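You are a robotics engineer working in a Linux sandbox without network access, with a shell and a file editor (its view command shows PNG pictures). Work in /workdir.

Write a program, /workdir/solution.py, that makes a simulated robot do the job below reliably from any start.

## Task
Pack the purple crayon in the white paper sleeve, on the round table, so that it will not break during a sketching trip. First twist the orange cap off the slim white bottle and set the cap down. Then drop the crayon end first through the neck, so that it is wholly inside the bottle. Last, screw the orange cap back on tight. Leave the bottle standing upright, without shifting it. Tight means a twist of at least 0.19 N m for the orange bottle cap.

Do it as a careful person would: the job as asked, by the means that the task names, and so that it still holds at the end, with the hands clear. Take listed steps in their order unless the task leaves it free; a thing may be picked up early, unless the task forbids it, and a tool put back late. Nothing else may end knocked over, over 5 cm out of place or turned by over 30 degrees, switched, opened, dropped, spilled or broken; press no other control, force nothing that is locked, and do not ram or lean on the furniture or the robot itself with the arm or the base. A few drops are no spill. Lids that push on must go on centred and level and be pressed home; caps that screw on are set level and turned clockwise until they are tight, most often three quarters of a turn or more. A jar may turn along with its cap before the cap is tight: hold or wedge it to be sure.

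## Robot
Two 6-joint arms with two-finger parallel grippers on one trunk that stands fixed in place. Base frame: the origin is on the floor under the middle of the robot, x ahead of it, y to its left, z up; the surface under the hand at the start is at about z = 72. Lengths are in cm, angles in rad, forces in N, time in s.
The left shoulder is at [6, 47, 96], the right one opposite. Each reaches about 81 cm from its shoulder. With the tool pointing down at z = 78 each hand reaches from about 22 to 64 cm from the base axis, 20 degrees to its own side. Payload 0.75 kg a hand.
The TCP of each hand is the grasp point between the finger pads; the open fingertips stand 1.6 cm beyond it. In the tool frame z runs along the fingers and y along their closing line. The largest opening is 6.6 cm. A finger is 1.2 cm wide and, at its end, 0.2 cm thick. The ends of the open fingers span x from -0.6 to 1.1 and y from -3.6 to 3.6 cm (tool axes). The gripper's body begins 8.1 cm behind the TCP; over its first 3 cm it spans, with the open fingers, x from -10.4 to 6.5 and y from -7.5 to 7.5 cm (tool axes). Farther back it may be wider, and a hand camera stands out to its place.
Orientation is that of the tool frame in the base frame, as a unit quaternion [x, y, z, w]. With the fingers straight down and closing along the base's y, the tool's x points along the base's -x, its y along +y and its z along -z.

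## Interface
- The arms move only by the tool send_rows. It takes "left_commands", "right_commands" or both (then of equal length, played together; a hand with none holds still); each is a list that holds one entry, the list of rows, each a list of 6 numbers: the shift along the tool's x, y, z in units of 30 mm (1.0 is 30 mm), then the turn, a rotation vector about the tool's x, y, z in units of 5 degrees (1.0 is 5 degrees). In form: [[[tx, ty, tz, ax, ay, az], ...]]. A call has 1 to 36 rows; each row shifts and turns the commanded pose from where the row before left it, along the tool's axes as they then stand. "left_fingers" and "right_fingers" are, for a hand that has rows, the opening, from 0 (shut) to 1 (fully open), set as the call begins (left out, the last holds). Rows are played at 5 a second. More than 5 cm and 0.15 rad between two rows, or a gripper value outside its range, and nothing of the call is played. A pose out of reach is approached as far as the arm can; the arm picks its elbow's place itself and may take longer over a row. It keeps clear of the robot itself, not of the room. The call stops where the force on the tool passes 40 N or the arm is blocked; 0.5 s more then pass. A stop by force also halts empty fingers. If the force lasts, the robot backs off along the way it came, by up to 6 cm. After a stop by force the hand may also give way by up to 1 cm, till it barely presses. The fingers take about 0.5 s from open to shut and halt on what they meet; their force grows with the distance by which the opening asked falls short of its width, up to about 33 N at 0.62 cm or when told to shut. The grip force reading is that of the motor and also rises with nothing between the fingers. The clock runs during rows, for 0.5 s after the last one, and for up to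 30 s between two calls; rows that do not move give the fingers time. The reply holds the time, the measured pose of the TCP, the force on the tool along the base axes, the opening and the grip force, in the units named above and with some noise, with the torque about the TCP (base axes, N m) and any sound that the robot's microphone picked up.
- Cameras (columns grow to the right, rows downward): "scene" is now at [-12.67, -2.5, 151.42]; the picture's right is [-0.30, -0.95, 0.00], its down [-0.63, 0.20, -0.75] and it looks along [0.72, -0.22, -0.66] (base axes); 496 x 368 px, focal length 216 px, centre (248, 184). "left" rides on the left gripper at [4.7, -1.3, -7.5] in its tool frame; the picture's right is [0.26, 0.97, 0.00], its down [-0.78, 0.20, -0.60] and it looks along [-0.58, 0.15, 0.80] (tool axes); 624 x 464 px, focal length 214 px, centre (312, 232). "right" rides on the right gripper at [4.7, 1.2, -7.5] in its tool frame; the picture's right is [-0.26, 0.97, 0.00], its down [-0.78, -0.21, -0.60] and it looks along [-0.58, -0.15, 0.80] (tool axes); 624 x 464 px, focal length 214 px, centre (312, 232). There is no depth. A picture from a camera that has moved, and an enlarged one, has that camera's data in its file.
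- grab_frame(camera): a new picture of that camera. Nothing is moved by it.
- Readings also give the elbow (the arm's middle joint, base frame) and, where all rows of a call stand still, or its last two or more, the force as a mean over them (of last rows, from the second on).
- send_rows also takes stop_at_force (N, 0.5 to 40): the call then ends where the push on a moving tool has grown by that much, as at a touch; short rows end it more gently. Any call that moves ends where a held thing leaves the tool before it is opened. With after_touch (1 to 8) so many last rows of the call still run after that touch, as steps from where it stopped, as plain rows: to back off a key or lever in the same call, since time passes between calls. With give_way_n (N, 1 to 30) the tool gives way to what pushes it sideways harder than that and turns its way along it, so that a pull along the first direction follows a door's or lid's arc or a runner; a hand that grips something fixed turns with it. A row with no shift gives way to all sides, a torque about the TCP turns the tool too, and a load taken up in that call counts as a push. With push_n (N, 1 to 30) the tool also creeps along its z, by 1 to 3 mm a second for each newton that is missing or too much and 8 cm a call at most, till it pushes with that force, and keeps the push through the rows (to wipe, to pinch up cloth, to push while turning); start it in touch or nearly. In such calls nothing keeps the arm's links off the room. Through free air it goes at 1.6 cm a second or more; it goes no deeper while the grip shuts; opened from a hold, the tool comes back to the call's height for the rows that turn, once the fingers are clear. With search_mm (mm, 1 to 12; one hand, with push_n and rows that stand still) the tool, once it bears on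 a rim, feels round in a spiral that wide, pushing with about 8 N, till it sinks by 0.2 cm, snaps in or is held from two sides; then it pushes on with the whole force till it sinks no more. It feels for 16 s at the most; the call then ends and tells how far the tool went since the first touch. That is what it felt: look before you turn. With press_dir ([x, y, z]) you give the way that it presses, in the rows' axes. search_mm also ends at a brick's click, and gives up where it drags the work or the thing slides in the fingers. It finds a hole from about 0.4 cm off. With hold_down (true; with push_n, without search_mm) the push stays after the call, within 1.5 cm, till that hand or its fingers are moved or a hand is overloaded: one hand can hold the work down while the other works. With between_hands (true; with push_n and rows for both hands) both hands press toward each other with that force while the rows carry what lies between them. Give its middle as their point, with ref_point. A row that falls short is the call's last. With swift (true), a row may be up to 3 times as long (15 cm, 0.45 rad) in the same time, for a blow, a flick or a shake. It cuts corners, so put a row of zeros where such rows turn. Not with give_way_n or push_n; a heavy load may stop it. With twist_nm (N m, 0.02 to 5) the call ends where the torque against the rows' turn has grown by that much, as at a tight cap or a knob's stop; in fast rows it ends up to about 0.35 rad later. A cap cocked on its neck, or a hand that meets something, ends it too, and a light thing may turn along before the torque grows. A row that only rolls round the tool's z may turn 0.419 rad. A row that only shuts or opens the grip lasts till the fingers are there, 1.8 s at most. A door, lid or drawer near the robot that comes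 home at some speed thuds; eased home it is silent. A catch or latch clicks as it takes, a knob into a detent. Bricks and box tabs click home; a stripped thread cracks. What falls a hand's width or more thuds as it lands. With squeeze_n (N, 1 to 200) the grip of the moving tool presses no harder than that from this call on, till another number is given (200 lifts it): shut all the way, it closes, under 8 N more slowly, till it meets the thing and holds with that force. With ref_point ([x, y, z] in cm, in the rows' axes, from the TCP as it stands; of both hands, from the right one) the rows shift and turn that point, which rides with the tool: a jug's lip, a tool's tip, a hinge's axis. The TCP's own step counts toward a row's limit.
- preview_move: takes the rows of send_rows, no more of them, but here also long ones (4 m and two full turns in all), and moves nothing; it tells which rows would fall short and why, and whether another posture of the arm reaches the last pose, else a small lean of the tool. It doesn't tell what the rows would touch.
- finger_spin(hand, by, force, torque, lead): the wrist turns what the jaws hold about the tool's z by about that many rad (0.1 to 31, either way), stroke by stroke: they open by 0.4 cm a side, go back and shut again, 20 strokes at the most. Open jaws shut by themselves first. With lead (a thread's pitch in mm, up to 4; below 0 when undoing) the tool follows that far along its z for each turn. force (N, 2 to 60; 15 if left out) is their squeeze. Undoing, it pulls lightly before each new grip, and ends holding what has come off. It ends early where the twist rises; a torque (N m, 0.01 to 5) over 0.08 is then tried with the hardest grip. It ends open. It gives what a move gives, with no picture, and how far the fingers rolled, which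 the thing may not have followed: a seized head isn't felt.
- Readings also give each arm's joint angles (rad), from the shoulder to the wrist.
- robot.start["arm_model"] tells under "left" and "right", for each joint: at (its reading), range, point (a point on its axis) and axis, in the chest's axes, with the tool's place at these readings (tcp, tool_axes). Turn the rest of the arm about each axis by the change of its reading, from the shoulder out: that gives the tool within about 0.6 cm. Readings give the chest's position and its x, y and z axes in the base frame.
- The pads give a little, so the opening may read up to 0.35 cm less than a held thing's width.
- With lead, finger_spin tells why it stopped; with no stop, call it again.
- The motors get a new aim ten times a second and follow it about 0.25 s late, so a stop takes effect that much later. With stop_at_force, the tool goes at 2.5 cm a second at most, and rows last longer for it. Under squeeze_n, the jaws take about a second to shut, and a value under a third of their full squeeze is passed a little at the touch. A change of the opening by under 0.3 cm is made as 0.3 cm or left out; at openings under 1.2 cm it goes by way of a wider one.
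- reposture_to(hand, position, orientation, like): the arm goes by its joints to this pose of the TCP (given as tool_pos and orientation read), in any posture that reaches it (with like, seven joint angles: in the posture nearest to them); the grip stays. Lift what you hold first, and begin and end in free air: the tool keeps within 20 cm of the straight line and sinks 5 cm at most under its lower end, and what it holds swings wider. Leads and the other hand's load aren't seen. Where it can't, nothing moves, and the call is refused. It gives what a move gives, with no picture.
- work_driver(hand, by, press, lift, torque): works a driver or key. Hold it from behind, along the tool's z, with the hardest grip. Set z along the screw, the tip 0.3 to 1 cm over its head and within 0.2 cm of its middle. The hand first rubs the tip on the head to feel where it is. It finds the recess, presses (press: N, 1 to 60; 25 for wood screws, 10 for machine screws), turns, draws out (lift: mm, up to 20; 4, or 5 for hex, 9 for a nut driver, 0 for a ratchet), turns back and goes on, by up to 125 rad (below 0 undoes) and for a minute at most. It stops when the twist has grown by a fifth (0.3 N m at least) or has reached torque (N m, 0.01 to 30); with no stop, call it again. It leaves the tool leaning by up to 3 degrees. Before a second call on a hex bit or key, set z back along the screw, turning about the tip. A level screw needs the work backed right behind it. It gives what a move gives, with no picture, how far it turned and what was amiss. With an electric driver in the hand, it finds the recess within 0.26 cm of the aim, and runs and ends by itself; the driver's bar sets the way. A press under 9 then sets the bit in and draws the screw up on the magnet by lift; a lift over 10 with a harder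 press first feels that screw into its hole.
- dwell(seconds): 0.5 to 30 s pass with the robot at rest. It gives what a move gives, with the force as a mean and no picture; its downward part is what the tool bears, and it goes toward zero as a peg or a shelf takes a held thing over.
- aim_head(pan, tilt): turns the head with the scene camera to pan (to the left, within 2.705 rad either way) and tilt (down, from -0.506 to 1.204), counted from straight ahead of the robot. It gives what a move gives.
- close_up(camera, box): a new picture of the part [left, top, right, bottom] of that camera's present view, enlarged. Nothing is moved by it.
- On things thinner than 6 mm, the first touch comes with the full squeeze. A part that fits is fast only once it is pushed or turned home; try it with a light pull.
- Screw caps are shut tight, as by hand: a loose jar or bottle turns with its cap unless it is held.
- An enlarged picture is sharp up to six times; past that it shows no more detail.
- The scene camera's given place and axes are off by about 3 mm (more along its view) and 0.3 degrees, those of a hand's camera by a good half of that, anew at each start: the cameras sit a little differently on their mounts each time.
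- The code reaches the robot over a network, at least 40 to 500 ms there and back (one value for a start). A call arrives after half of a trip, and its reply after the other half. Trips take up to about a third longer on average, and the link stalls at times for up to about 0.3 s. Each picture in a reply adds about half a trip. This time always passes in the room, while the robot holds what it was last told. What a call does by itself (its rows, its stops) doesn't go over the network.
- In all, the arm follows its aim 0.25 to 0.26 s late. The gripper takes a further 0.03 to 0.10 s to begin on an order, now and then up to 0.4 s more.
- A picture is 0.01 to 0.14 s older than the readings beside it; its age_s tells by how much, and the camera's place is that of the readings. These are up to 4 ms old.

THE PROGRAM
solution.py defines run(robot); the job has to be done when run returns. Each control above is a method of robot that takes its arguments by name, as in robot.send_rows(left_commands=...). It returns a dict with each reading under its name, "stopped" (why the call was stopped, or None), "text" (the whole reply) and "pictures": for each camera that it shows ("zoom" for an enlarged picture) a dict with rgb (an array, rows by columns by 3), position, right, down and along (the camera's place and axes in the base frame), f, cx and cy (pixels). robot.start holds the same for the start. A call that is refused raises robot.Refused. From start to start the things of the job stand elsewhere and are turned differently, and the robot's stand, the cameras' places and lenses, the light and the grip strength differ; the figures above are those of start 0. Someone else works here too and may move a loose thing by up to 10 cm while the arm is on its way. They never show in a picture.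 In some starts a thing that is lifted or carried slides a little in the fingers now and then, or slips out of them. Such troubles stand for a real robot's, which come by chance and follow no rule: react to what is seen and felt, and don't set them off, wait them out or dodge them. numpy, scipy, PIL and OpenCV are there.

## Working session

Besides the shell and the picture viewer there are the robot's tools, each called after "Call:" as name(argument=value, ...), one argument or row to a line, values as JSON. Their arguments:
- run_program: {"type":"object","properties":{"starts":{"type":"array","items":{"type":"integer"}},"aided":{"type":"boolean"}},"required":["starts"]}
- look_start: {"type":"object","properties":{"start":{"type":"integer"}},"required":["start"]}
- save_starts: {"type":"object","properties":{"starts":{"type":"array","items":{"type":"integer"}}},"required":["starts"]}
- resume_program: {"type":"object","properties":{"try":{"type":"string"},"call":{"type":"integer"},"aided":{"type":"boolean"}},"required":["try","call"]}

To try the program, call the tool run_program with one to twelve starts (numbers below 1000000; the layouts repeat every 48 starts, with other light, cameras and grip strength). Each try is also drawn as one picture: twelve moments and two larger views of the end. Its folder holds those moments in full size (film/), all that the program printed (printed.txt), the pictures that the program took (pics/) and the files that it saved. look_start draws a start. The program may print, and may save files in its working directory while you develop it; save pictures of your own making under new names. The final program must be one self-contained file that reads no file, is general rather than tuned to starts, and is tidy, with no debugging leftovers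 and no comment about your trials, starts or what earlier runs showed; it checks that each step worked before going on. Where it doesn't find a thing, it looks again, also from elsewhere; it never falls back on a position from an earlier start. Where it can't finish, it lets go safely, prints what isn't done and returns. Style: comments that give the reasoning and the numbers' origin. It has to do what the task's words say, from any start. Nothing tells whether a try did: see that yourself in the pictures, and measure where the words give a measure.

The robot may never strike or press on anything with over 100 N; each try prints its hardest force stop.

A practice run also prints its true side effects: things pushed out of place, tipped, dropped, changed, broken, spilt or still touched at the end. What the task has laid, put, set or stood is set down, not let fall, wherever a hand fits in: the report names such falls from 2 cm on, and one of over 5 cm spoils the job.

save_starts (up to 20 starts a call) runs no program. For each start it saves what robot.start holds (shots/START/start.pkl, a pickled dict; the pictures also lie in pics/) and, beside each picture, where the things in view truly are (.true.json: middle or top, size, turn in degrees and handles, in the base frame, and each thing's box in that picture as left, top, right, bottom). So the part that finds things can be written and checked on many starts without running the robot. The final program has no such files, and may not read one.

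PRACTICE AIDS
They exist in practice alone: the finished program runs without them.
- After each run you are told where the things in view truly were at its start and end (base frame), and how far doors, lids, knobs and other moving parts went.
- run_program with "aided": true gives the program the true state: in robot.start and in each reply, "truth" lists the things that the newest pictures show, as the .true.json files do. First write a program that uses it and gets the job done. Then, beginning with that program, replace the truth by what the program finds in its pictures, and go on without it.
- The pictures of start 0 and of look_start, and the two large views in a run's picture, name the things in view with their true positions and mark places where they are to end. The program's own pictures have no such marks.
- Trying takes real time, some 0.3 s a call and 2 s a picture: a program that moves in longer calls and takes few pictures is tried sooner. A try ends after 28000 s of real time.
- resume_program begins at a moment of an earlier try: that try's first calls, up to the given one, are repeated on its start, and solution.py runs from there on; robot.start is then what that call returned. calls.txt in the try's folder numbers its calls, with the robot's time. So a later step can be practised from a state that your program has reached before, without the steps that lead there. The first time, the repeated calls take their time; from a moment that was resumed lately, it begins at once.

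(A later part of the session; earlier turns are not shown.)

```bash
cd /workdir && wc -l src/* && cat src/e_job.py
```

```text
  109 src/a_head.py
  306 src/b_vision.py
  355 src/c_arm.py
   79 src/d_room.py
  815 src/e_job.py
 1664 total


# ---------------------------------------------------------------- the job

STROKE = 2.8      # the last joint is turned this far either way, a little short of its stops
THREAD = 0.3      # how far the cap rises in one turn
CAP_GRIP = 1.9    # the TCP over the cap's lower edge: the fingertips end just above that edge
ON_CAP = CAP_SEAT + CAP_GRIP
# The holding hand lies nearly level, as it reaches farthest so, and just high enough for its camera,
# which hangs below it, to clear the table.
HOLD_HEIGHT, HOLD_PITCH = 9.3, 8
DOWN_REACH = 57   # how far from its shoulder a hand can work while it points straight down
OPEN_SPOT = np.array([39.0, 0.0, TABLE])   # both hands reach this place with ease

# A way to take the crayon. end (1: the point, -1: the butt) goes into the neck first. tilt leans the
# fingers toward that end, and skew turns them off the crayon's line (both in degrees). With a drag,
# it is not packed yet but only slid that way over the table.
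Grasp = namedtuple("Grasp", "cost arm place axes hull gap tilt end skew drag", defaults=[None])


def spread(points, foot):
    """The least distance from these points to a bottle that stands there."""
    return np.hypot(np.maximum(norm(points[:, :2] - foot[:2], axis=1) - CAP_WIDTH / 2, 0),
                    np.maximum(points[:, 2] - TABLE - 16, 0)).min()


def off_trunk(points):
    """The least distance from these points to the robot's own platform."""
    return norm(np.maximum(points[:, ::2] - PLATFORM, 0), axis=1).min()


class Job:
    """The steps of the job, and what is known of its things."""

    def __init__(self, robot):
        self.link = Link(robot)
        self.scene = Scene(self.link)
        self.arms = [Arm(self.link, "left"), Arm(self.link, "right")]
        self.shape = CAPPED            # how the bottle looked last
        self.foot = self.home = None   # where the bottle stands, and where it has to end
        self.touched = False           # whether a hand may have moved it since it was last seen
        self.cap = self.spot = None    # where the loose cap is, and where it was set down
        self.crayon = None
        self.packed = False
        self.tried = []                # the hands and ends with which the crayon has been taken

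    # --- getting about

    def other(self, arm):
        return self.arms[arm is self.arms[0]]

    def roles(self, foot):
        """The nearer hand turns the cap, since a hand that points down reaches less far; the other holds."""
        return sorted(self.arms, key=lambda arm: arm.span(foot))

    def clearances(self, arm, place, axes):
        """The hand's distances from the table, the bottle, the other hand, the platform and other things.

        4 cm is ample. The last two are drawn too large already, and so get a head start.
        """
        points, other = arm.hull(place, axes), self.other(arm)
        return np.array([points[:, 2].min() - TABLE, 5 if self.foot is None else spread(points, self.foot),
                         cdist(points[::2], other.hull(*other.pose)[::2]).min() - 1,
                         off_trunk(points) + 3, self.scene.gap(points) + 1.5])

    def travel(self, arm, goal):
        """Swing to these joints, by way of raised poses where the hand would pass too near something."""
        def over(q):
            """The pose itself and poses over it, drawn in (the reach shrinks with height) or not, by height."""
            place, axes = arm.forward(q)
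            higher = [(lift, arm.nearest(place + lift * (UP - draw * arm.outward(place)), axes, q, 0.05))
                      for lift, draw in product((6, 12, 18), (0.6, 0.2, -0.2)) if place[2] < TABLE + 30]
            return [(0, tuple(q))] + [(lift, tuple(q)) for lift, q in higher if q is not None]

        @cache
        def leg(a, b):
            """The least share of the needed clearances that a swing between these joints keeps."""
            between = np.linspace(a, b, 2 + int(12 * np.abs(np.subtract(a, b)).max()))
            return min(np.min(self.clearances(arm, *arm.forward(q)) / needed) for q in between)

        def room(stops):
            return min(map(leg, stops, stops[1:]))

        start = arm.joints
        # no way can keep farther off than its own ends do
        needed = np.clip(0.8 * np.minimum(*[self.clearances(arm, *arm.forward(q)) for q in (start, goal)]), 0.01, 4)
        pairs = sorted(product(over(start), over(goal)), key=lambda pair: pair[0][0] + pair[1][0])
        ways = [(tuple(start), first, last, tuple(goal)) for (_, first), (_, last) in pairs]
        stops = next((way for way in ways if room(way) >= 1), None) or max(ways, key=room)
        if room(stops) < 0.37:   # 1.5 cm of the 4
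            raise Trouble(f"the {arm.hand} arm has no free way")
        print('  travel', arm.hand, goal.round(2), 'stops', len(set(stops)), round(room(stops), 1), needed.round(1))  # dbg
        for before, q in zip(stops, stops[1:]):
            if q != before:
                arm.swing(np.array(q))

    def go(self, arm, place, axes, like=None):
        q = arm.nearest(place, axes, arm.joints if like is None else like)
        if q is None:
            raise Trouble(f"the {arm.hand} arm cannot reach {np.round(place, 1)}")
        self.travel(arm, q)

    def set_down(self, arm):
        """Lower what the hand carries till the table bears it, ease off and let go."""
        place, axes = arm.rest
        off = arm.pose[0] - place
        if off[2] > 5 and norm(off[:2]) > 2:
            self.go(arm, place + 5 * UP, axes)
        arm.line(place + UP, axes)
        arm.lower(place, axes)
        arm.line(arm.pose[0], free=False)
        arm.rest = None
        arm.open()

    def park(self, arm):
        """Put down what the hand has, back away from it and go out of the head camera's sight."""
        if arm.rest and arm.read("grip_width") > 0.3:
            if arm.load and spread(arm.hull(*arm.pose), self.foot) < 2:   # first up, off the neck
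                arm.line(arm.pose[0] + 5 * UP, step=0.7, free=False)
            self.set_down(arm)
        arm.rest, arm.load = None, []
        if arm.read("grip_width") < OPEN - 0.3:
            arm.open()
        place, axes = arm.pose
        if place[2] < TABLE + 20:   # something may stand between the fingers
            back = UP if axes[2, 2] < -0.7 else -axes[:, 2]
            for way in (8 * back, 4 * back + 6 * UP, 8 * UP, -4 * axes[:, 2]):
                if arm.path(place + way):
                    arm.line(place + way)
                    break
        side = np.array([24, np.sign(arm.shoulder[1]) * 38, 104])
        if norm(place - side) > 6:
            self.go(arm, side, arm.pitched(side, 90), WRIST_DOWN)

    def clear(self):
        """Park both hands: first the steeper, upper one, while the other may still steady the bottle."""
        upper, lower = sorted(self.arms, key=lambda arm: arm.pose[1][2, 2])
        try:
            self.park(upper)
        finally:
            self.park(lower)

    # --- finding things

    def note_bottle(self, shape, seen):
        """Take note of how and where the bottle is seen; tell how far that is from where it was."""
        moved = np.zeros(3) if self.foot is None else seen.base - self.foot
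        if self.home is None:
            self.home = seen.base
        elif not self.touched and norm(moved) > 1:
            self.home = self.home + moved   # someone else has put it there, so there it belongs
        self.shape, self.foot, self.touched = shape, seen.base, False
        return norm(moved)

    def glance(self):
        """Seek the bottle with the head's camera, with the cap or without; tell how far it has moved, if it is seen."""
        for shape, radius in ((CAPPED, 11), (UNCAPPED, 3)):   # white alone is too common to seek far
            seen = self.foot is not None and self.scene.find_near(shape, self.foot, radius)
            if seen:
                return self.note_bottle(shape, seen)
        seen = self.scene.find(self.shape, self.foot)
        return seen and self.note_bottle(self.shape, seen)

    def find_bottle(self):
        """Find the bottle anew, with the head's camera or else with those of the hands."""
        if self.glance() is None:
            self.note_bottle(*self.look_about([CAPPED, UNCAPPED], self.foot, "bottle"))

    def viewpoint(self, arm, target, back, side, height, roll, leeway=40):
        """Joints that aim the hand's camera at the target from that place, or by the leeway farther back."""
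        out = arm.outward(target)
        for back in np.arange(back, back + leeway, 1.5):
            eye = target - back * out + side * np.cross(UP, out) + height * UP
            axes = frame(target - eye, -out - UP) @ about_z(roll) @ about_y(0.3)   # 0.3: it looks past the fingers
            place = eye - axes @ arm.lens[0]
            q = arm.nearest(place, axes, WRIST_DOWN, 0.1)
            if q is not None and arm.chain.slack(place, axes) > 3.5 and self.clearances(arm, place, axes).min() > 4:
                return q
        return None

    def sight(self, arm):
        """Let the arm learn from a look at the bottle; at first its camera may point wrong by 9 degrees."""
        new = len(arm.sightings) < 2
        view = arm.look(bottle_points(self.foot), 0.16 if new else 0.08)
        base, axis = snap(view, self.foot, UP, self.shape, 0.16 if new else 0.1, arm.hides)
        seen = fit(view, base, axis, self.shape, hidden=arm.hides)
        if seen and seen.share.min() > 0.4 and seen.share.mean() > 0.6:
            arm.learn(view, seen, self.foot)
        print('  sight', arm.hand, seen and ((seen.base + 10 * seen.axis - self.foot - 10 * UP).round(2), np.degrees(seen.axis[:2]).round(1), seen.share.round(2)), np.degrees(arm.errors[:6]).round(1), arm.errors[6:9].round(2))  # dbg

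    def calibrate(self, arm):
        """Look at the bottle from several sides, and with the wrist rolled, till the arm's errors are known."""
        for _ in range(3):
            if arm.calibrated:
                return
            for view in [(10, 0, 23, 0), (12, 10, 22, 0), (6, 0, 22, 1.5), (6, 0, 22, -1.5), (12, -10, 22, 0),
                         (20, 0, 15, 0)]:
                q = self.viewpoint(arm, self.foot + 8 * UP, *view)
                if q is not None:
                    self.travel(arm, q)
                    self.sight(arm)
            self.park(arm)
            if (self.glance() or 0) > 0.4:   # it was moved meanwhile, which spoils the sightings
                arm.sightings, arm.errors = [], np.zeros(12)
        if not arm.calibrated:
            raise Trouble(f"the {arm.hand} camera does not make out the bottle")

    def look_about(self, shapes, place, name):
        """Seek a thing with the hands' cameras, at that place and over the table's halves; give shape and pose."""
        targets = [p for p in (place, self.scene.MIDDLE - (0, 14, 0), self.scene.MIDDLE + (0, 14, 0)) if p is not None]
        for target, (back, roll) in product(targets, ((20, 0), (5, 1.5))):   # aslant, then steeply
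            arm = min(self.arms, key=lambda arm: (not arm.calibrated, arm.span(target)))
            q = self.viewpoint(arm, target + 5 * UP, back, 0, 31, roll)   # higher than the brushes
            if q is None:
                continue
            self.travel(arm, q)
            view = arm.look([target + 5 * UP], 0.5)
            found = [locate(view, shape, target, 22, 0.01 if arm.calibrated else 2, arm.hides) for shape in shapes]
            self.park(arm)
            for shape, seen in zip(shapes, found):
                if seen and not arm.calibrated:   # the bottle stands upright, which tells how far the camera leans
                    level = view.eye + bend(seen.axis, UP) @ (seen.base - view.eye)
                    seen = seen._replace(base=view.meet(level, TABLE * UP))
                if seen:
                    return shape, seen
        raise Trouble(f"the {name} is not to be seen")

    def find(self, parts, last, name):
        """Find a small thing with the head's camera, or else with those of the hands."""
        seen = self.scene.find(parts, last)
        if not seen:
            self.calibrate(self.roles(self.foot)[0])
            behind = self.foot + 7 * unit((self.foot - self.scene.whole.eye) * [1, 1, 0])   # hidden from the head
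            seen = self.look_about([parts], behind if last is None else last, name)[1]
        return seen

    def take_stock(self):
        """Find what lies loose, and map the rest of the table."""
        known = [bottle_points(self.foot)]
        if self.shape is UNCAPPED:
            self.cap = self.find(LOOSE_CAP, self.cap, "cap").base
            known.append(rings(self.cap, UP, CAP, 8))
        else:
            self.cap = None
        if not self.packed:
            self.crayon = self.find(CRAYON, self.crayon and self.crayon.base, "crayon")
            known.append(rings(self.crayon.base, self.crayon.axis, np.vstack([BUTT, POINT]), 8))
        self.scene.survey(known)

    # --- the bottle

    def hold(self, arm, pitch):
        """Take the bottle's body from the side, and keep it down on the table."""
        self.calibrate(arm)
        for _ in range(3):
            place = self.foot + HOLD_HEIGHT * UP
            axes = arm.pitched(place, pitch)
            self.go(arm, place - 9 * axes[:, 2], axes, WRIST_AHEAD)
            if (self.glance() or 0) < 0.8:   # the open fingers have 1.8 cm to spare on either side
                break
        else:
            raise Trouble("the bottle does not stay in its place")
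        arm.settle(place - 4 * axes[:, 2], axes, 0.3, 2)
        arm.line(place, axes, 1.0)
        arm.grip(30, BOTTLE_WIDTH)
        self.touched = True
        arm.nudge(-0.4 * UP)
        state(arm, 'hold'); tr(self.link, 1)  # dbg

    def carry(self, goal):
        """Move the bottle, just high enough to pass over the crayon; and again if it is seen off the goal."""
        arm = min(self.arms, key=lambda arm: max(arm.span(self.foot), arm.span(goal)))

        def bent(pitch):
            """How far the wrist keeps from straight, where it could not steer; -1 if it is near a stop."""
            ends = [arm.nearest(p, arm.pitched(p, pitch), WRIST_AHEAD, 0.15) for foot in (self.foot, goal)
                    for p in (foot + HOLD_HEIGHT * UP, foot + (HOLD_HEIGHT + 3) * UP - 8 * arm.outward(foot))]
            return min(-1 if q is None else min(-q[4], 0.6) for q in ends)

        self.hold(arm, max((25, 15, 35, 5, 45), key=bent))
        arm.rest = place, axes = arm.pose
        way = goal - self.foot
        for _ in range(3):
            arm.line(place + 1.8 * UP, step=0.7, free=False)
            place, axes = place + way, bend(arm.outward(place), arm.outward(place + way)) @ axes
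            arm.line(place + 1.8 * UP, axes, 1.0, free=False)
            arm.check_grip(BOTTLE_WIDTH)
            arm.rest, self.foot = (place, axes), goal
< truncated lines 295-551 >
... * THREAD / 2 / np.pi)
            turned += step
            twists.append(arm.read("moment")[2])
            print('   turn %.2f twist %.2f z %.2f' % (turned, twists[-1], arm.pose[0][2]), arm.read('contact_force'))  # dbg
        tr(self.link, 1)  # dbg
        arm.roll(-0.05, 0.1)   # unwind the soft wrist, lest it spring on as the fingers open
        return turned

    def recap(self):
        """Put the cap on, unless it is on already, and screw it tight."""
        self.prepare()
        turner, holder = self.roles(self.foot)
        fresh = self.shape is UNCAPPED
        if fresh:
            self.fetch_cap(turner, holder)
            self.seat_cap(turner)
        else:
            self.hold(holder, HOLD_PITCH)
            self.grip_cap(turner, -STROKE)
        turned = self.tighten(turner)
        # the thread takes three quarters of a turn (4.7 rad): a cap that is tight much sooner is cocked
        if turned is None or fresh and turned < 3.3:
            self.uncap()
            raise Trouble("the cap has not run down its thread")
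        self.clear()
        self.find_bottle()
        tr(self.link)  # dbg
        if self.shape is not CAPPED:
            raise Trouble("the cap is not on the bottle")

    # --- the crayon

    def grasps(self, tilts=(30, 22, 14, 6), leans=(0, 5, -5, 10, -10), offsets=(1, 0, 2), skews=(0,)):
        """The ways in which a hand can take the crayon, the best first.

        Best is a grip 1 cm behind the middle, with the fingers tilted by some 24 degrees toward the
        end that goes first: with the crayon upright, the hand then slopes down to it, clear of the bottle.
        """
        found, middle = [], crayon_middle(self.crayon)
        for arm, end, tilt, lean, offset, skew in product(self.arms, (1, -1), tilts, leans, offsets, skews):
            lead, a = about_z(np.radians(skew)) @ (end * self.crayon.axis), np.radians(tilt)
            axes = turn(lead * np.radians(lean)) @ frame(lead * np.sin(a) - UP * np.cos(a), lead)
            # the fingers' ends span x from -0.6 to 1.1; their lower corner is to touch the table
            corner = TIP + max(0.6 * np.tan(a), -1.1 * np.tan(a))
            place = (middle - np.sign(tilt) * offset * end * self.crayon.axis
                     - (corner - CRAYON_RADIUS / np.cos(a)) * axes[:, 2])
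            low = arm.nearest(place, axes, WRIST_DOWN, 0.1)
            high = None if low is None else arm.nearest(place + 8 * UP, axes, low, 0.07)
            # on the way down the wrist must be neither straight nor flip, and the elbow not be stretched
            if (high is None or min(abs(low[4]), abs(high[4])) <= 0.3 or np.abs(high - low).max() >= 0.9
                    or arm.chain.slack(place - UP, axes) <= 0.7):
                continue
            points = arm.hull(place, axes)
            gap = self.scene.gap(points)
            if off_trunk(points) > 2 and gap > 1.1:   # the map's cells are 1 cm apart
                cost = (abs(abs(tilt) - 24) / 16 + abs(offset - 1) / 2 + abs(lean) / 5 + (skew / 20) ** 2
                        + (end < 0) / 3 + (tilt < 0) / 2 + 1.5 * max(3.5 - gap, 0) ** 2
                        + 0.6 * self.tried.count((arm, end)))
                found.append(Grasp(cost, arm, place, axes, points, gap, tilt, end, skew))
        return sorted(found, key=lambda grasp: grasp.cost)

    def drags(self):
        """The ways to slide the crayon 8 cm inward. Any grip will do, also one too flat or askew to pack it with."""
        found, inward = [], 8 * unit((OPEN_SPOT - crayon_middle(self.crayon)) * [1, 1, 0])
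        grasps = self.grasps((36, -42), (0, 8, -8), (2.5, 1), (0, 20, -20, 40, -40, 55, -55))
        for grasp, veer in product(grasps, (0, 0.8, -0.8)):
            way = about_z(veer) @ inward
            place, hull = grasp.place + way, np.vstack([grasp.hull, crayon_ends(*self.crayon[:2])]) + way
            if (min(self.scene.gap(hull), off_trunk(hull)) > 2.2 and (self.cap is None or norm(place - self.cap) > 11)
                    and all(grasp.arm.postures(place + height * UP, grasp.axes, 0.07) for height in (-1, 5))):
                found.append(grasp._replace(hull=np.vstack([grasp.hull, hull - way / 2, hull]), drag=way))
        return found

    def choices(self):
        """The grasps with room round them; where the crayon lies too far out or too near something, the drags."""
        grasps = self.grasps()
        grasps = [grasp for grasp in grasps if grasp.gap > 2] or self.drags() or grasps
        if not grasps:
            raise Trouble("no hand can get at the crayon")
        return grasps

    def grip_crayon(self, grasp):
        """Come down on the crayon, with two looks on the way, and take it; give its pose and the leading end."""
        arm, crayon, place, axes, end = grasp.arm, self.crayon, grasp.place, grasp.axes, grasp.end
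        self.tried.append((arm, end))
        askew = np.tan(np.radians(abs(grasp.skew)))   # a crayon that lies askew needs a wider opening
        self.go(arm, place + (8 * UP if grasp.tilt > 0 else 4 * UP - 5 * axes[:, 2]), axes, WRIST_DOWN)
        for height in (3.0, 1.0):
            view, middle = arm.look(crayon_ends(crayon.base, crayon.axis), 0.15), crayon_middle(crayon)
            seen = locate(view, CRAYON, middle, 6, 0.4, arm.hides)
            # an earlier look may have taken one end for the other, which shifts the middle by a good cm
            flip, near = (-1, 3) if seen and seen.axis @ crayon.axis < 0 else (1, 2)
            if (not seen or norm(crayon_middle(seen) - middle) > near
                    or degrees_between(flip * seen.axis, crayon.axis) > 8):
                raise Trouble("the crayon is not where it was")
            spin = bend(crayon.axis, flip * seen.axis)
            crayon, end = seen, flip * end
            place, axes = crayon_middle(seen) + spin @ (place - middle), spin @ axes
            if height == 1.0:
                arm.open(2.4 + 2 * askew)   # narrow, so that both fingertips reach the table though the hand leans
            arm.settle(place + height * UP, axes, 0.3)
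        arm.lower(place, axes)
        arm.grip(10, 2 * CRAYON_RADIUS, 0.25 + askew)   # gently: it is wax
        state(arm, 'crayon'); tr(self.link, 1)  # dbg
        return crayon, end

    def draw_in(self, grasp):
        """Slide the crayon into the open."""
        arm = grasp.arm
        print('draw in', arm.hand, grasp.cost, grasp.tilt, grasp.skew, grasp.gap, grasp.drag)  # dbg
        self.calibrate(arm)
        self.grip_crayon(grasp)
        arm.line(arm.pose[0] + grasp.drag + 0.2 * UP, step=1.0, free=False)
        self.park(arm)
        tr(self.link, 1)  # dbg

    def upright(self, arm, grasp, yaw, goal):
        """The tool's pose that has the crayon hang straight down with its lower end at the goal."""
        upper, lower = arm.load[::grasp.end]
        axes = about_z(np.radians(yaw)) @ arm.pitched(goal, grasp.tilt)
        axes = bend(axes @ (lower - upper), -UP) @ axes
        return goal - axes @ lower, axes

    def stands(self, watcher):
        """Two postures from which the camera sees the mouth, as far round from each other as the arm gets."""
        found = []
        for a in np.radians(np.arange(-45, 46, 7.5)):
            ways = (self.viewpoint(watcher, self.foot + (RIM + 3) * UP, far * np.cos(a), far * np.sin(a), height, 0, 1)
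                    for far, height in ((20, 14), (24, 12), (16, 18)))
            found += [q for q in ways if q is not None][:1]
        if len(found) < 4:   # under 22 degrees apart, they would tell too little of depth
            raise Trouble(f"the {watcher.hand} camera has no room to look from two sides")
        return [found[0], found[-1]]

    def watch(self, watcher, arm):
        """One look at the crayon over the bottle: the view, and the crayon's ends as far as it tells."""
        arm.check_grip(2 * CRAYON_RADIUS)
        place, axes = arm.pose
        ends, mouth = place + arm.load @ axes.T, self.foot + RIM * UP

        def hands(view, points):
            return arm.hides(view, points) | watcher.hides(view, points)

        def hands_or_neck(view, points):
            """Below the rim, only what is seen through the opening shows."""
            behind_wall = (points[:, 2] < mouth[2]) & (norm(view.meet(points, mouth) - mouth, axis=1) > 0.85)
            return hands(view, points) | behind_wall

        view = watcher.look([*ends, mouth - 6 * UP], 0.1)
        bottle = fit(view, self.foot, UP, UNCAPPED, 0.8, (0.3, 0.3, 0.015), hands)
        shift = bottle and mouth - bottle.base - RIM * bottle.axis
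        print('  watch', bottle and (shift.round(2), bottle.share.round(2)))  # dbg
        if not bottle or bottle.share.mean() < 0.4 or norm(shift) > 1.5:
            raise Trouble(f"the {watcher.hand} camera does not make out the bottle's mouth")
        view.eye = view.eye + shift   # now the picture shows the mouth where it is taken to be
        seen = locate_held(view, ends, place, hands_or_neck)
        if seen is None:
            raise Trouble("the crayon is not to be seen over the bottle")
        return view, view.meet(seen, ends[0], (view.eye - mouth) * [1, 1, 0])

    def gauge(self, watcher, arm, stands):
        """Measure the crayon's ends in depth too, by looks from both stands; the watcher is at the first."""
        first, line = self.watch(watcher, arm)
        stands.reverse()
        self.travel(watcher, stands[0])
        second, ends = self.watch(watcher, arm)
        ends = second.meet(ends, first.eye, np.cross(*(line - first.eye)))   # in the plane that the first look gave
        place, axes = arm.pose
        print('  in hand', np.round(arm.load, 2).tolist(), '->', ((ends - place) @ axes).round(2).tolist(), 'mid', (ends.mean(0) - self.foot - RIM * UP).round(2), 'lean', np.degrees(unit(ends[1] - ends[0])[:2]).round(1)); tr(self.link, 1)  # dbg
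        arm.load = list((ends - place) @ axes)
        return ends

    def insert(self, grasp):
        """Stand the held crayon in the neck, under the eye of the other hand's camera."""
        arm, watcher, mouth = grasp.arm, self.other(grasp.arm), self.foot + RIM * UP

        def steers(yaw):
            """How far wrist and elbow keep from straight with the hand turned so; -1 if it does not reach."""
            poses = [self.upright(arm, grasp, yaw, mouth + height * UP) for height in (4, -3)]
            joints = [arm.nearest(*pose, WRIST_AHEAD, 0.1) for pose in poses]
            return min(-1 if q is None else min(abs(q[4]), 0.35, q[2] - 0.3) for q in joints)

        yaw = max((0, 15, -15, 25, -25), key=steers)
        self.go(arm, *self.upright(arm, grasp, yaw, mouth + 4 * UP), WRIST_AHEAD)
        stands = self.stands(watcher)
        self.travel(watcher, stands[0])
        self.gauge(watcher, arm, stands)
        for _ in range(6):
            arm.settle(*self.upright(arm, grasp, yaw, mouth + 1.2 * UP))
            lower = self.gauge(watcher, arm, stands)[::grasp.end][1]
            if norm((lower - mouth)[:2]) > 0.25:   # half of the crayon's play in the neck
                continue
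            self.touched = True
            if not arm.sink(*self.upright(arm, grasp, yaw, mouth - 1.5 * UP)):
                # nothing was felt, but it could have slid in the fingers or gone past the neck: look
                lower = self.watch(watcher, arm)[1][::grasp.end][1]
                print('  dipped', (lower - mouth).round(2)); tr(self.link, 1)  # dbg
                if lower[2] < mouth[2] - 0.6 and norm((lower - mouth)[:2]) < 0.8:
                    break
            arm.line(arm.pose[0] + 2.5 * UP, step=0.7, free=False)
        else:
            raise Trouble("the crayon does not go into the neck")
        depth = np.clip((arm.pose[0] - lower)[2] - TIP - 1.2, 1.5, 3)   # as deep as leaves the fingers clear of the rim
        arm.line(*self.upright(arm, grasp, yaw, mouth - depth * UP), 0.7, free=False)
        state(arm, 'inserted'); tr(self.link, 1)  # dbg

    def look_in(self):
        """Look straight down the neck for the crayon; with the camera on the far side, the arm need not stretch."""
        arm, mouth = self.roles(self.foot)[0], self.foot + RIM * UP
        for roll in (2.6, -2.6, 1.5):
            q = self.viewpoint(arm, mouth, 0, 0, 16, roll, 1)
            if q is not None:
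                self.travel(arm, q)
                arm.settle(*arm.forward(q), 0.3, 2)
                view = arm.look([mouth], 0.05)
                self.park(arm)
                return crayon_inside(view, self.foot)
        return False

    def pack(self):
        """Pick the crayon up, put its end in the neck and let it drop."""
        self.clear()
        self.find_bottle()
        if not self.scene.find(CRAYON, self.crayon.base) and self.look_in():
            self.packed = True   # it has slipped from the fingers, but into the neck
            return
        grasp = min(self.prepare(), key=lambda grasp: grasp.cost - 0.5 * min(spread(grasp.hull, self.foot), 5))
        arm = grasp.arm
        print('grasp', arm.hand, grasp.cost, grasp.tilt, grasp.end, spread(grasp.hull, self.foot))  # dbg
        crayon, end = self.grip_crayon(grasp)
        arm.rest = place, axes = arm.pose
        # the closing fingers have centred it along y
        arm.load = list((crayon_ends(crayon.base, crayon.axis) - place) @ axes * [1, 0, 1])
        arm.line(place + 8 * UP, step=1.0, free=False)
        self.insert(grasp._replace(end=end))
        arm.rest = None
        arm.open(3)
        self.packed = True
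        self.clear()
        self.find_bottle()
        if not self.look_in():
            if self.scene.find(CRAYON):
                self.packed = False
                raise Trouble("the crayon has fallen beside the bottle")
            print("The crayon was let go in the neck and is not on the table, but it does not show in the bottle.")


def attempt(step, tries=5):
    """Do a step, and again if it goes wrong; tell whether it was done."""
    for _ in range(tries):
        try:
            step()
            return True
        except Exception as trouble:   # of any kind, such as a fit that breaks down: the hands must still be cleared
            import traceback; isinstance(trouble, Trouble) or print('CRASH', traceback.format_exc())  # dbg
            print(f"{step.__name__}: {trouble}")
    return False


def run(robot):
    job = Job(robot)
    left = [(job.uncap, "take the cap off and set it down"), (job.pack, "drop the crayon in"),
            (job.recap, "screw the cap on tight")]
    while left and attempt(left[0][0]):
        print('== done', left[0][1])  # dbg
        left.pop(0)
    if job.home is not None and not attempt(job.put_back):
        left.append((job.put_back, "leave the bottle standing in its place"))
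    if not attempt(job.clear):
        left.append((job.clear, "take the hands away"))
    print("Not done: " + "; ".join(name for _, name in left) if left else "Done.")
```

```bash
cd /workdir && sed -n 292,430p src/e_job.py
```

```text
            if not seen or norm(seen.base - goal) < (0.3 if goal is self.home else 1.0):
                break
            (place, axes), way = arm.pose, goal - seen.base
        arm.line(arm.pose[0], free=False)   # ease off, lest the bottle spring aside as it is let go
        arm.rest = None
        self.park(arm)
        self.find_bottle()

    def workable(self, foot, grasps, spare):
        """Whether the job can be done on a bottle that is brought there, with that much (cm) to spare."""
        turner, holder = self.roles(foot)
        top = foot + (ON_CAP + 2.6) * UP   # where the cap has just left the neck
        side = foot + HOLD_HEIGHT * UP + (0.3 + spare) * holder.outward(foot)
        if turner.chain.slack(top, turner.pitched(top, 90)) <= 1.5 + spare:
            return False
        if not holder.postures(side, holder.pitched(side, HOLD_PITCH)):
            return False
        if self.cap is not None:
            # the turner has to get at the loose cap, and the bottle must not sweep it along on the way
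            gaps = [norm(place - self.cap) for place in np.linspace(self.foot, foot, 20)]
            if turner.span(self.cap) > DOWN_REACH or gaps[-1] < 8 + 4 * spare or min(gaps) < min(4.5, gaps[0] - 0.1):
                return False
        return self.packed or (spread(np.linspace(*crayon_ends(*self.crayon[:2]), 10), foot) > 0.8 + spare
                               and any(spread(grasp.hull, foot) > 2.2 + spare for grasp in grasps))

    def prepare(self):
        """Clear the hands, find the things and see that they can be worked on; give the crayon's grasps."""
        self.clear()
        self.find_bottle()
        for _ in range(6):
            self.take_stock()
            grasps = [] if self.packed else self.choices()
            ready = [grasp for grasp in grasps if spread(grasp.hull, self.foot) > 2.2]
            if ready and ready[0].drag is not None:
                self.draw_in(ready[0])
            elif not self.workable(self.foot, grasps, 0):
                places = around(self.foot, 25, 1.0)
                far = norm(places - self.foot, axis=1)
                free = self.scene.room_at(places) > np.minimum(4, far - 3.5)   # the bottle hides cloth itself
                for arm in self.arms:
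                    free &= arm.span(places) > 36   # nearer, the arm cannot fold enough to carry it
                goal = next((p for p in places[free][np.argsort(far[free])] if self.workable(p, grasps, 1.5)), None)
                if goal is None:
                    break
                self.carry(goal)
            elif all(arm.calibrated for arm in self.arms):
                return ready
            for arm in self.roles(self.foot):   # this takes a while, so the things are sought anew after it
                self.calibrate(arm)
        raise Trouble("the bottle is not where both hands reach it")

    def put_back(self):
        """Stand the bottle where it stood, as nearly as the soft arms can."""
        self.clear()
        self.find_bottle()
        if norm(self.foot - self.home) > 0.6:
            self.carry(self.home)
        tr(self.link)  # dbg
        if norm(self.foot - self.home) > 0.6:
            raise Trouble("the bottle is not yet in its place")

    # --- the cap

    def beside(self, points, holder=None):
        """How far these points are from the bottle, and from that hand once it holds the bottle."""
        if holder is None:
            return spread(points, self.foot)
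        held = self.foot + HOLD_HEIGHT * UP
        hand = holder.hull(held, holder.pitched(held, HOLD_PITCH))
        return min(spread(points, self.foot), cdist(points, hand).min() - 1)

    def cap_spot(self, turner, holder):
        """A pose in which the turner sets the cap on bare cloth: near by, far from the edge and the crayon."""
        places = around(self.foot, 24, 1.5)
        places = places[self.scene.room_at(places) > 2.5]
        cost = 0.15 * norm(places - self.scene.centre, axis=1) + 0.1 * norm(places - self.foot, axis=1)
        cost -= np.minimum(self.scene.room_at(places), 7)
        if not self.packed:
            cost -= 0.5 * np.minimum(norm(places - crayon_middle(self.crayon), axis=1), 18)
        for spare, place in product((2, 0), places[np.argsort(cost)] + CAP_GRIP * UP):   # with room to spare, if any
            if 30 < turner.span(place) < DOWN_REACH - 1 - spare and norm(place - self.foot) > 10 + spare:
                axes = turner.over(place, UP, -STROKE)
                points = turner.hull(place, axes)
                if min(self.beside(points, holder) - spare, self.scene.gap(points), off_trunk(points)) > 3:
                    self.cap = self.spot = place - CAP_GRIP * UP
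                    return place, axes
        raise Trouble("there is no bare place for the cap")

    def grip_cap(self, arm, roll):
        """Take the cap on the held bottle from above, with the wrist's axis on the bottle's; give that axis."""
        base = self.foot
        place = base + (ON_CAP + 5.5) * UP - 2.5 * arm.outward(base)   # drawn in, as the reach shrinks with height
        self.go(arm, place, arm.over(place, UP, roll), WRIST_DOWN)
        for height, reach, within in ((ON_CAP + 1, 1.0, 0.4), (ON_CAP, 0.4, 0.15)):   # roughly, then finely
            seen = fit(arm.look(bottle_points(base)), base, UP, CAPPED, reach, (0.7, 0.7, 0.015), arm.hides)
            print('  see', seen and ((seen.base - base).round(2), np.degrees(seen.axis[:2]).round(1), seen.share.round(2)))  # dbg
            if not seen or seen.share[0] < 0.4:
                raise Trouble(f"the {arm.hand} camera does not find the cap on the bottle")
            axis = seen.axis
            base = seen.base + ON_CAP * (axis - UP)   # the foot of an upright bottle with its cap at that place
            place = seen.base + height * axis
            arm.settle(place, arm.over(place, axis, roll), within)
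        arm.grip(30, CAP_WIDTH)
        state(arm, 'cap'); tr(self.link)  # dbg
        return axis

    def regrip(self, arm, roll):
        """Let go of the cap, turn the wrist to this angle and take the cap again."""
        arm.open(4.5)
        arm.roll(roll - arm.joints[5], 0.4)
        arm.grip(30, CAP_WIDTH)

    def loosen(self, arm, axis):
        """Break the tight cap loose. That takes nearly as much twist as the holder's grip bears.

        So it goes in short steps, with the bottle pressed on the table, till the twist has fallen
        from about 0.4 N m to what friction alone reads.
        """
        arm.nudge(-axis)
        for step in range(8):
            arm.roll(-0.2, 0.07)
            loose = step >= 2 and arm.read("moment")[2] > -0.18
            if loose:
                break
        arm.nudge(axis)
        state(arm, 'broke'); tr(self.link, 1)  # dbg
        if not loose:
            raise Trouble("the bottle turns along with its cap")

    def uncap(self):
        """Undo the cap and set it down."""
        self.prepare()
        if self.shape is UNCAPPED:
            return
        turner, holder = self.roles(self.foot)
        spot = self.cap_spot(turner, holder)
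        self.hold(holder, HOLD_PITCH)
        axis = self.grip_cap(turner, STROKE)
        self.loosen(turner, axis)
```

```bash
cd /workdir && sed -n 430,556p src/e_job.py
```

```text
        self.loosen(turner, axis)
        # A new grip leaves a whole stroke, 0.9 turns, for the thread's 0.75. The hand rises faster than
        # the thread, since a cap that rests on the thread's end may catch there and take the bottle along.
        self.regrip(turner, STROKE)
        turner.roll(-2 * STROKE, 0.25, rise=2 * THREAD)
        state(turner, 'undone'); tr(self.link, 1)  # dbg
        # straight up along the neck, slowly where the cap could still catch, then clear of it
        (place, axes), level = turner.pose, holder.pose[0][2]
        turner.line(place + 1.2 * axis, axes, 0.4, free=False)
        state(turner, 'lifted'); state(holder); tr(self.link, 1)  # dbg
        if holder.pose[0][2] > level + 0.15:
            raise Trouble("the bottle comes up with its cap")
        turner.rest, turner.load = spot, [np.array([0, 0, CAP_GRIP])]
        turner.line(place + 2.6 * axis, axes, 0.7, free=False)
        turner.line(place + 6 * axis - 3 * turner.outward(place), axes, free=False)
        turner.check_grip(CAP_WIDTH)
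        self.set_down(turner)
        self.clear()
        self.find_bottle()
        tr(self.link)  # dbg
        if self.shape is not UNCAPPED:
            raise Trouble("the cap is still on the bottle")

    def pick_cap(self, arm, roll):
        """Take the loose cap from above, after a look from afar and one from near by."""
        base = self.cap
        self.go(arm, base + 8 * UP, arm.over(base + 8 * UP, UP, roll), WRIST_DOWN)
        for height, within in ((3.0, 0.4), (CAP_GRIP, 0.15)):
            seen = locate(arm.look([base], 0.35), LOOSE_CAP, base, 3, 0.4, arm.hides)
            if not seen or norm(seen.base - self.cap) > 2:
                raise Trouble("the cap is not where it was")
            base = seen.base
            arm.settle(base + height * UP, arm.over(base + height * UP, UP, roll), within)
        arm.grip(30, CAP_WIDTH)
        state(arm, 'cap picked'); tr(self.link, 1)  # dbg
        arm.rest = place, axes = arm.pose
        arm.load = [axes.T @ (base - place)]
        arm.line(place + 6 * UP, free=False)

    def fetch_cap(self, turner, holder):
        """Hold the bottle and pick up the cap; where it has come to lie badly for that, move it first."""
        def hull(roll):
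            places = self.cap + np.outer([CAP_GRIP, CAP_GRIP + 6], UP)
            return np.vstack([turner.hull(place, turner.over(place, UP, roll)) for place in places])

        def room(roll):
            points = hull(roll)
            return min(self.beside(points), self.scene.gap(points), off_trunk(points))

        if self.spot is None or norm(self.cap - self.spot) > 2.5 or self.beside(hull(-STROKE), holder) < 2.5:
            self.pick_cap(turner, max(np.linspace(-STROKE, STROKE, 15), key=room))
            turner.rest = self.cap_spot(turner, holder)
            self.park(turner)
        self.hold(holder, HOLD_PITCH)
        self.pick_cap(turner, -STROKE)   # so that a whole stroke is left for screwing it on

    def seat_cap(self, arm):
        """Set the held cap over the neck. One picture shows both, so the arm's own errors drop out."""
        place = self.foot + (RIM + 3.5 + CAP_GRIP) * UP - 2 * arm.outward(self.foot)
        self.go(arm, place, arm.over(place, UP, -STROKE))
        base, axis = self.foot, UP
        # after a miss, aim a little nearer to the shoulder or farther off: that is what the camera judges worst
        misses, leads = 0, (-0.08, -0.2, 0.08, -0.08)

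        def hidden(view, points):
            sight = view.between(points) - cap.base
            height = sight @ cap.axis
            in_cap = (np.abs(height - 1.2) < 1.3) & (np.sum(sight ** 2, -1) - height ** 2 < 1.65 ** 2)
            return in_cap.any(1) | arm.hides(view, points)

        for _ in range(12):
            arm.check_grip(CAP_WIDTH)
            place, axes = arm.pose
            rim = place + axes @ arm.load[0]
            view = arm.look(np.vstack([rings(base, axis, [(0, BOTTLE_WIDTH / 2)], 8), rings(rim, UP, CAP, 8)]))
            cap = fit(view, rim, -axes[:, 2], LOOSE_CAP, 0.6, (0.3, 0.3, 0.02 + 0.02 * misses), arm.hides)
            body = cap and fit(view, base, axis, UNCAPPED, 0.6, (0.5, 0.2, 0.03), hidden)
            if not body or cap.share[0] < 0.4 or body.share[0] < 0.4:
                raise Trouble("the camera does not show cap and bottle")
            arm.load, base, axis = [axes.T @ (cap.base - place)], body.base, body.axis
            height = (cap.base - base) @ axis
            aim = base + leads[misses] * arm.outward(base)
            print('  seat', misses, arm.load[0].round(2), np.degrees((axes.T @ cap.axis)[:2]).round(1), 'off', (cap.base - aim - height * axis).round(2), round(height, 2), base.round(2), np.degrees(axis[:2]).round(1), cap.share.round(2), body.share.round(2)); tr(self.link)  # dbg
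            axes = arm.over(base + (RIM + CAP_GRIP) * axis, axis, -STROKE)
            start = aim - axes @ arm.load[0]   # the TCP's place if the cap's edge were at the bottle's foot
            if norm(cap.base - aim - height * axis) > 0.15 or height > RIM + 1.2:   # within the play, and near?
                arm.settle(start + (RIM + 0.6) * axis, axes, 0.12, 2, 1.0)
                continue
            for height in (RIM - 0.3, RIM - 0.8, CAP_SEAT + 0.2, CAP_SEAT - 0.3):
                if arm.sink(start + height * axis, axes):
                    break
            state(arm, 'seated %.2f' % ((arm.pose[0] - start) @ axis)); tr(self.link, 1)  # dbg
            if (arm.pose[0] - start) @ axis < RIM - 0.9:   # well below the rim: on the thread
                arm.rest, arm.load = None, []
                self.regrip(arm, -STROKE)   # let go once, so that the cap lies level
                return
            arm.line(start + (RIM + 0.6) * axis, axes, 0.7, free=False)
            misses += 1
            if misses == len(leads):
                break
        raise Trouble("the cap does not go over the neck")

    def tighten(self, arm):
        """Turn the cap clockwise; tell after how many rad it was tight, or None if it never was.

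        Friction alone reads as 0.1 N m, so 0.38 is well over the 0.19 that is asked. A twist that
        stays over 0.28 will do too: the cap is then as tight as the grips can make it.
        """
        turned, twists = 0.0, [0.0]
        while twists[-1] < 0.38 and np.sum(np.array(twists) > 0.28) < 5:
            if turned > 12:
                return None
            if arm.joints[5] > STROKE - 0.2:
                self.regrip(arm, -STROKE)
            step = 0.3 if twists[-1] < 0.15 else 0.08   # short steps once it bites, not to strip the thread
            arm.roll(step, 0.1, rise=-step * THREAD / 2 / np.pi)
            turned += step
            twists.append(arm.read("moment")[2])
            print('   turn %.2f twist %.2f z %.2f' % (turned, twists[-1], arm.pose[0][2]), arm.read('contact_force'))  # dbg
        tr(self.link, 1)  # dbg
        arm.roll(-0.05, 0.1)   # unwind the soft wrist, lest it spring on as the fingers open
        return turned

    def recap(self):
        """Put the cap on, unless it is on already, and screw it tight."""
        self.prepare()
        turner, holder = self.roles(self.foot)
```

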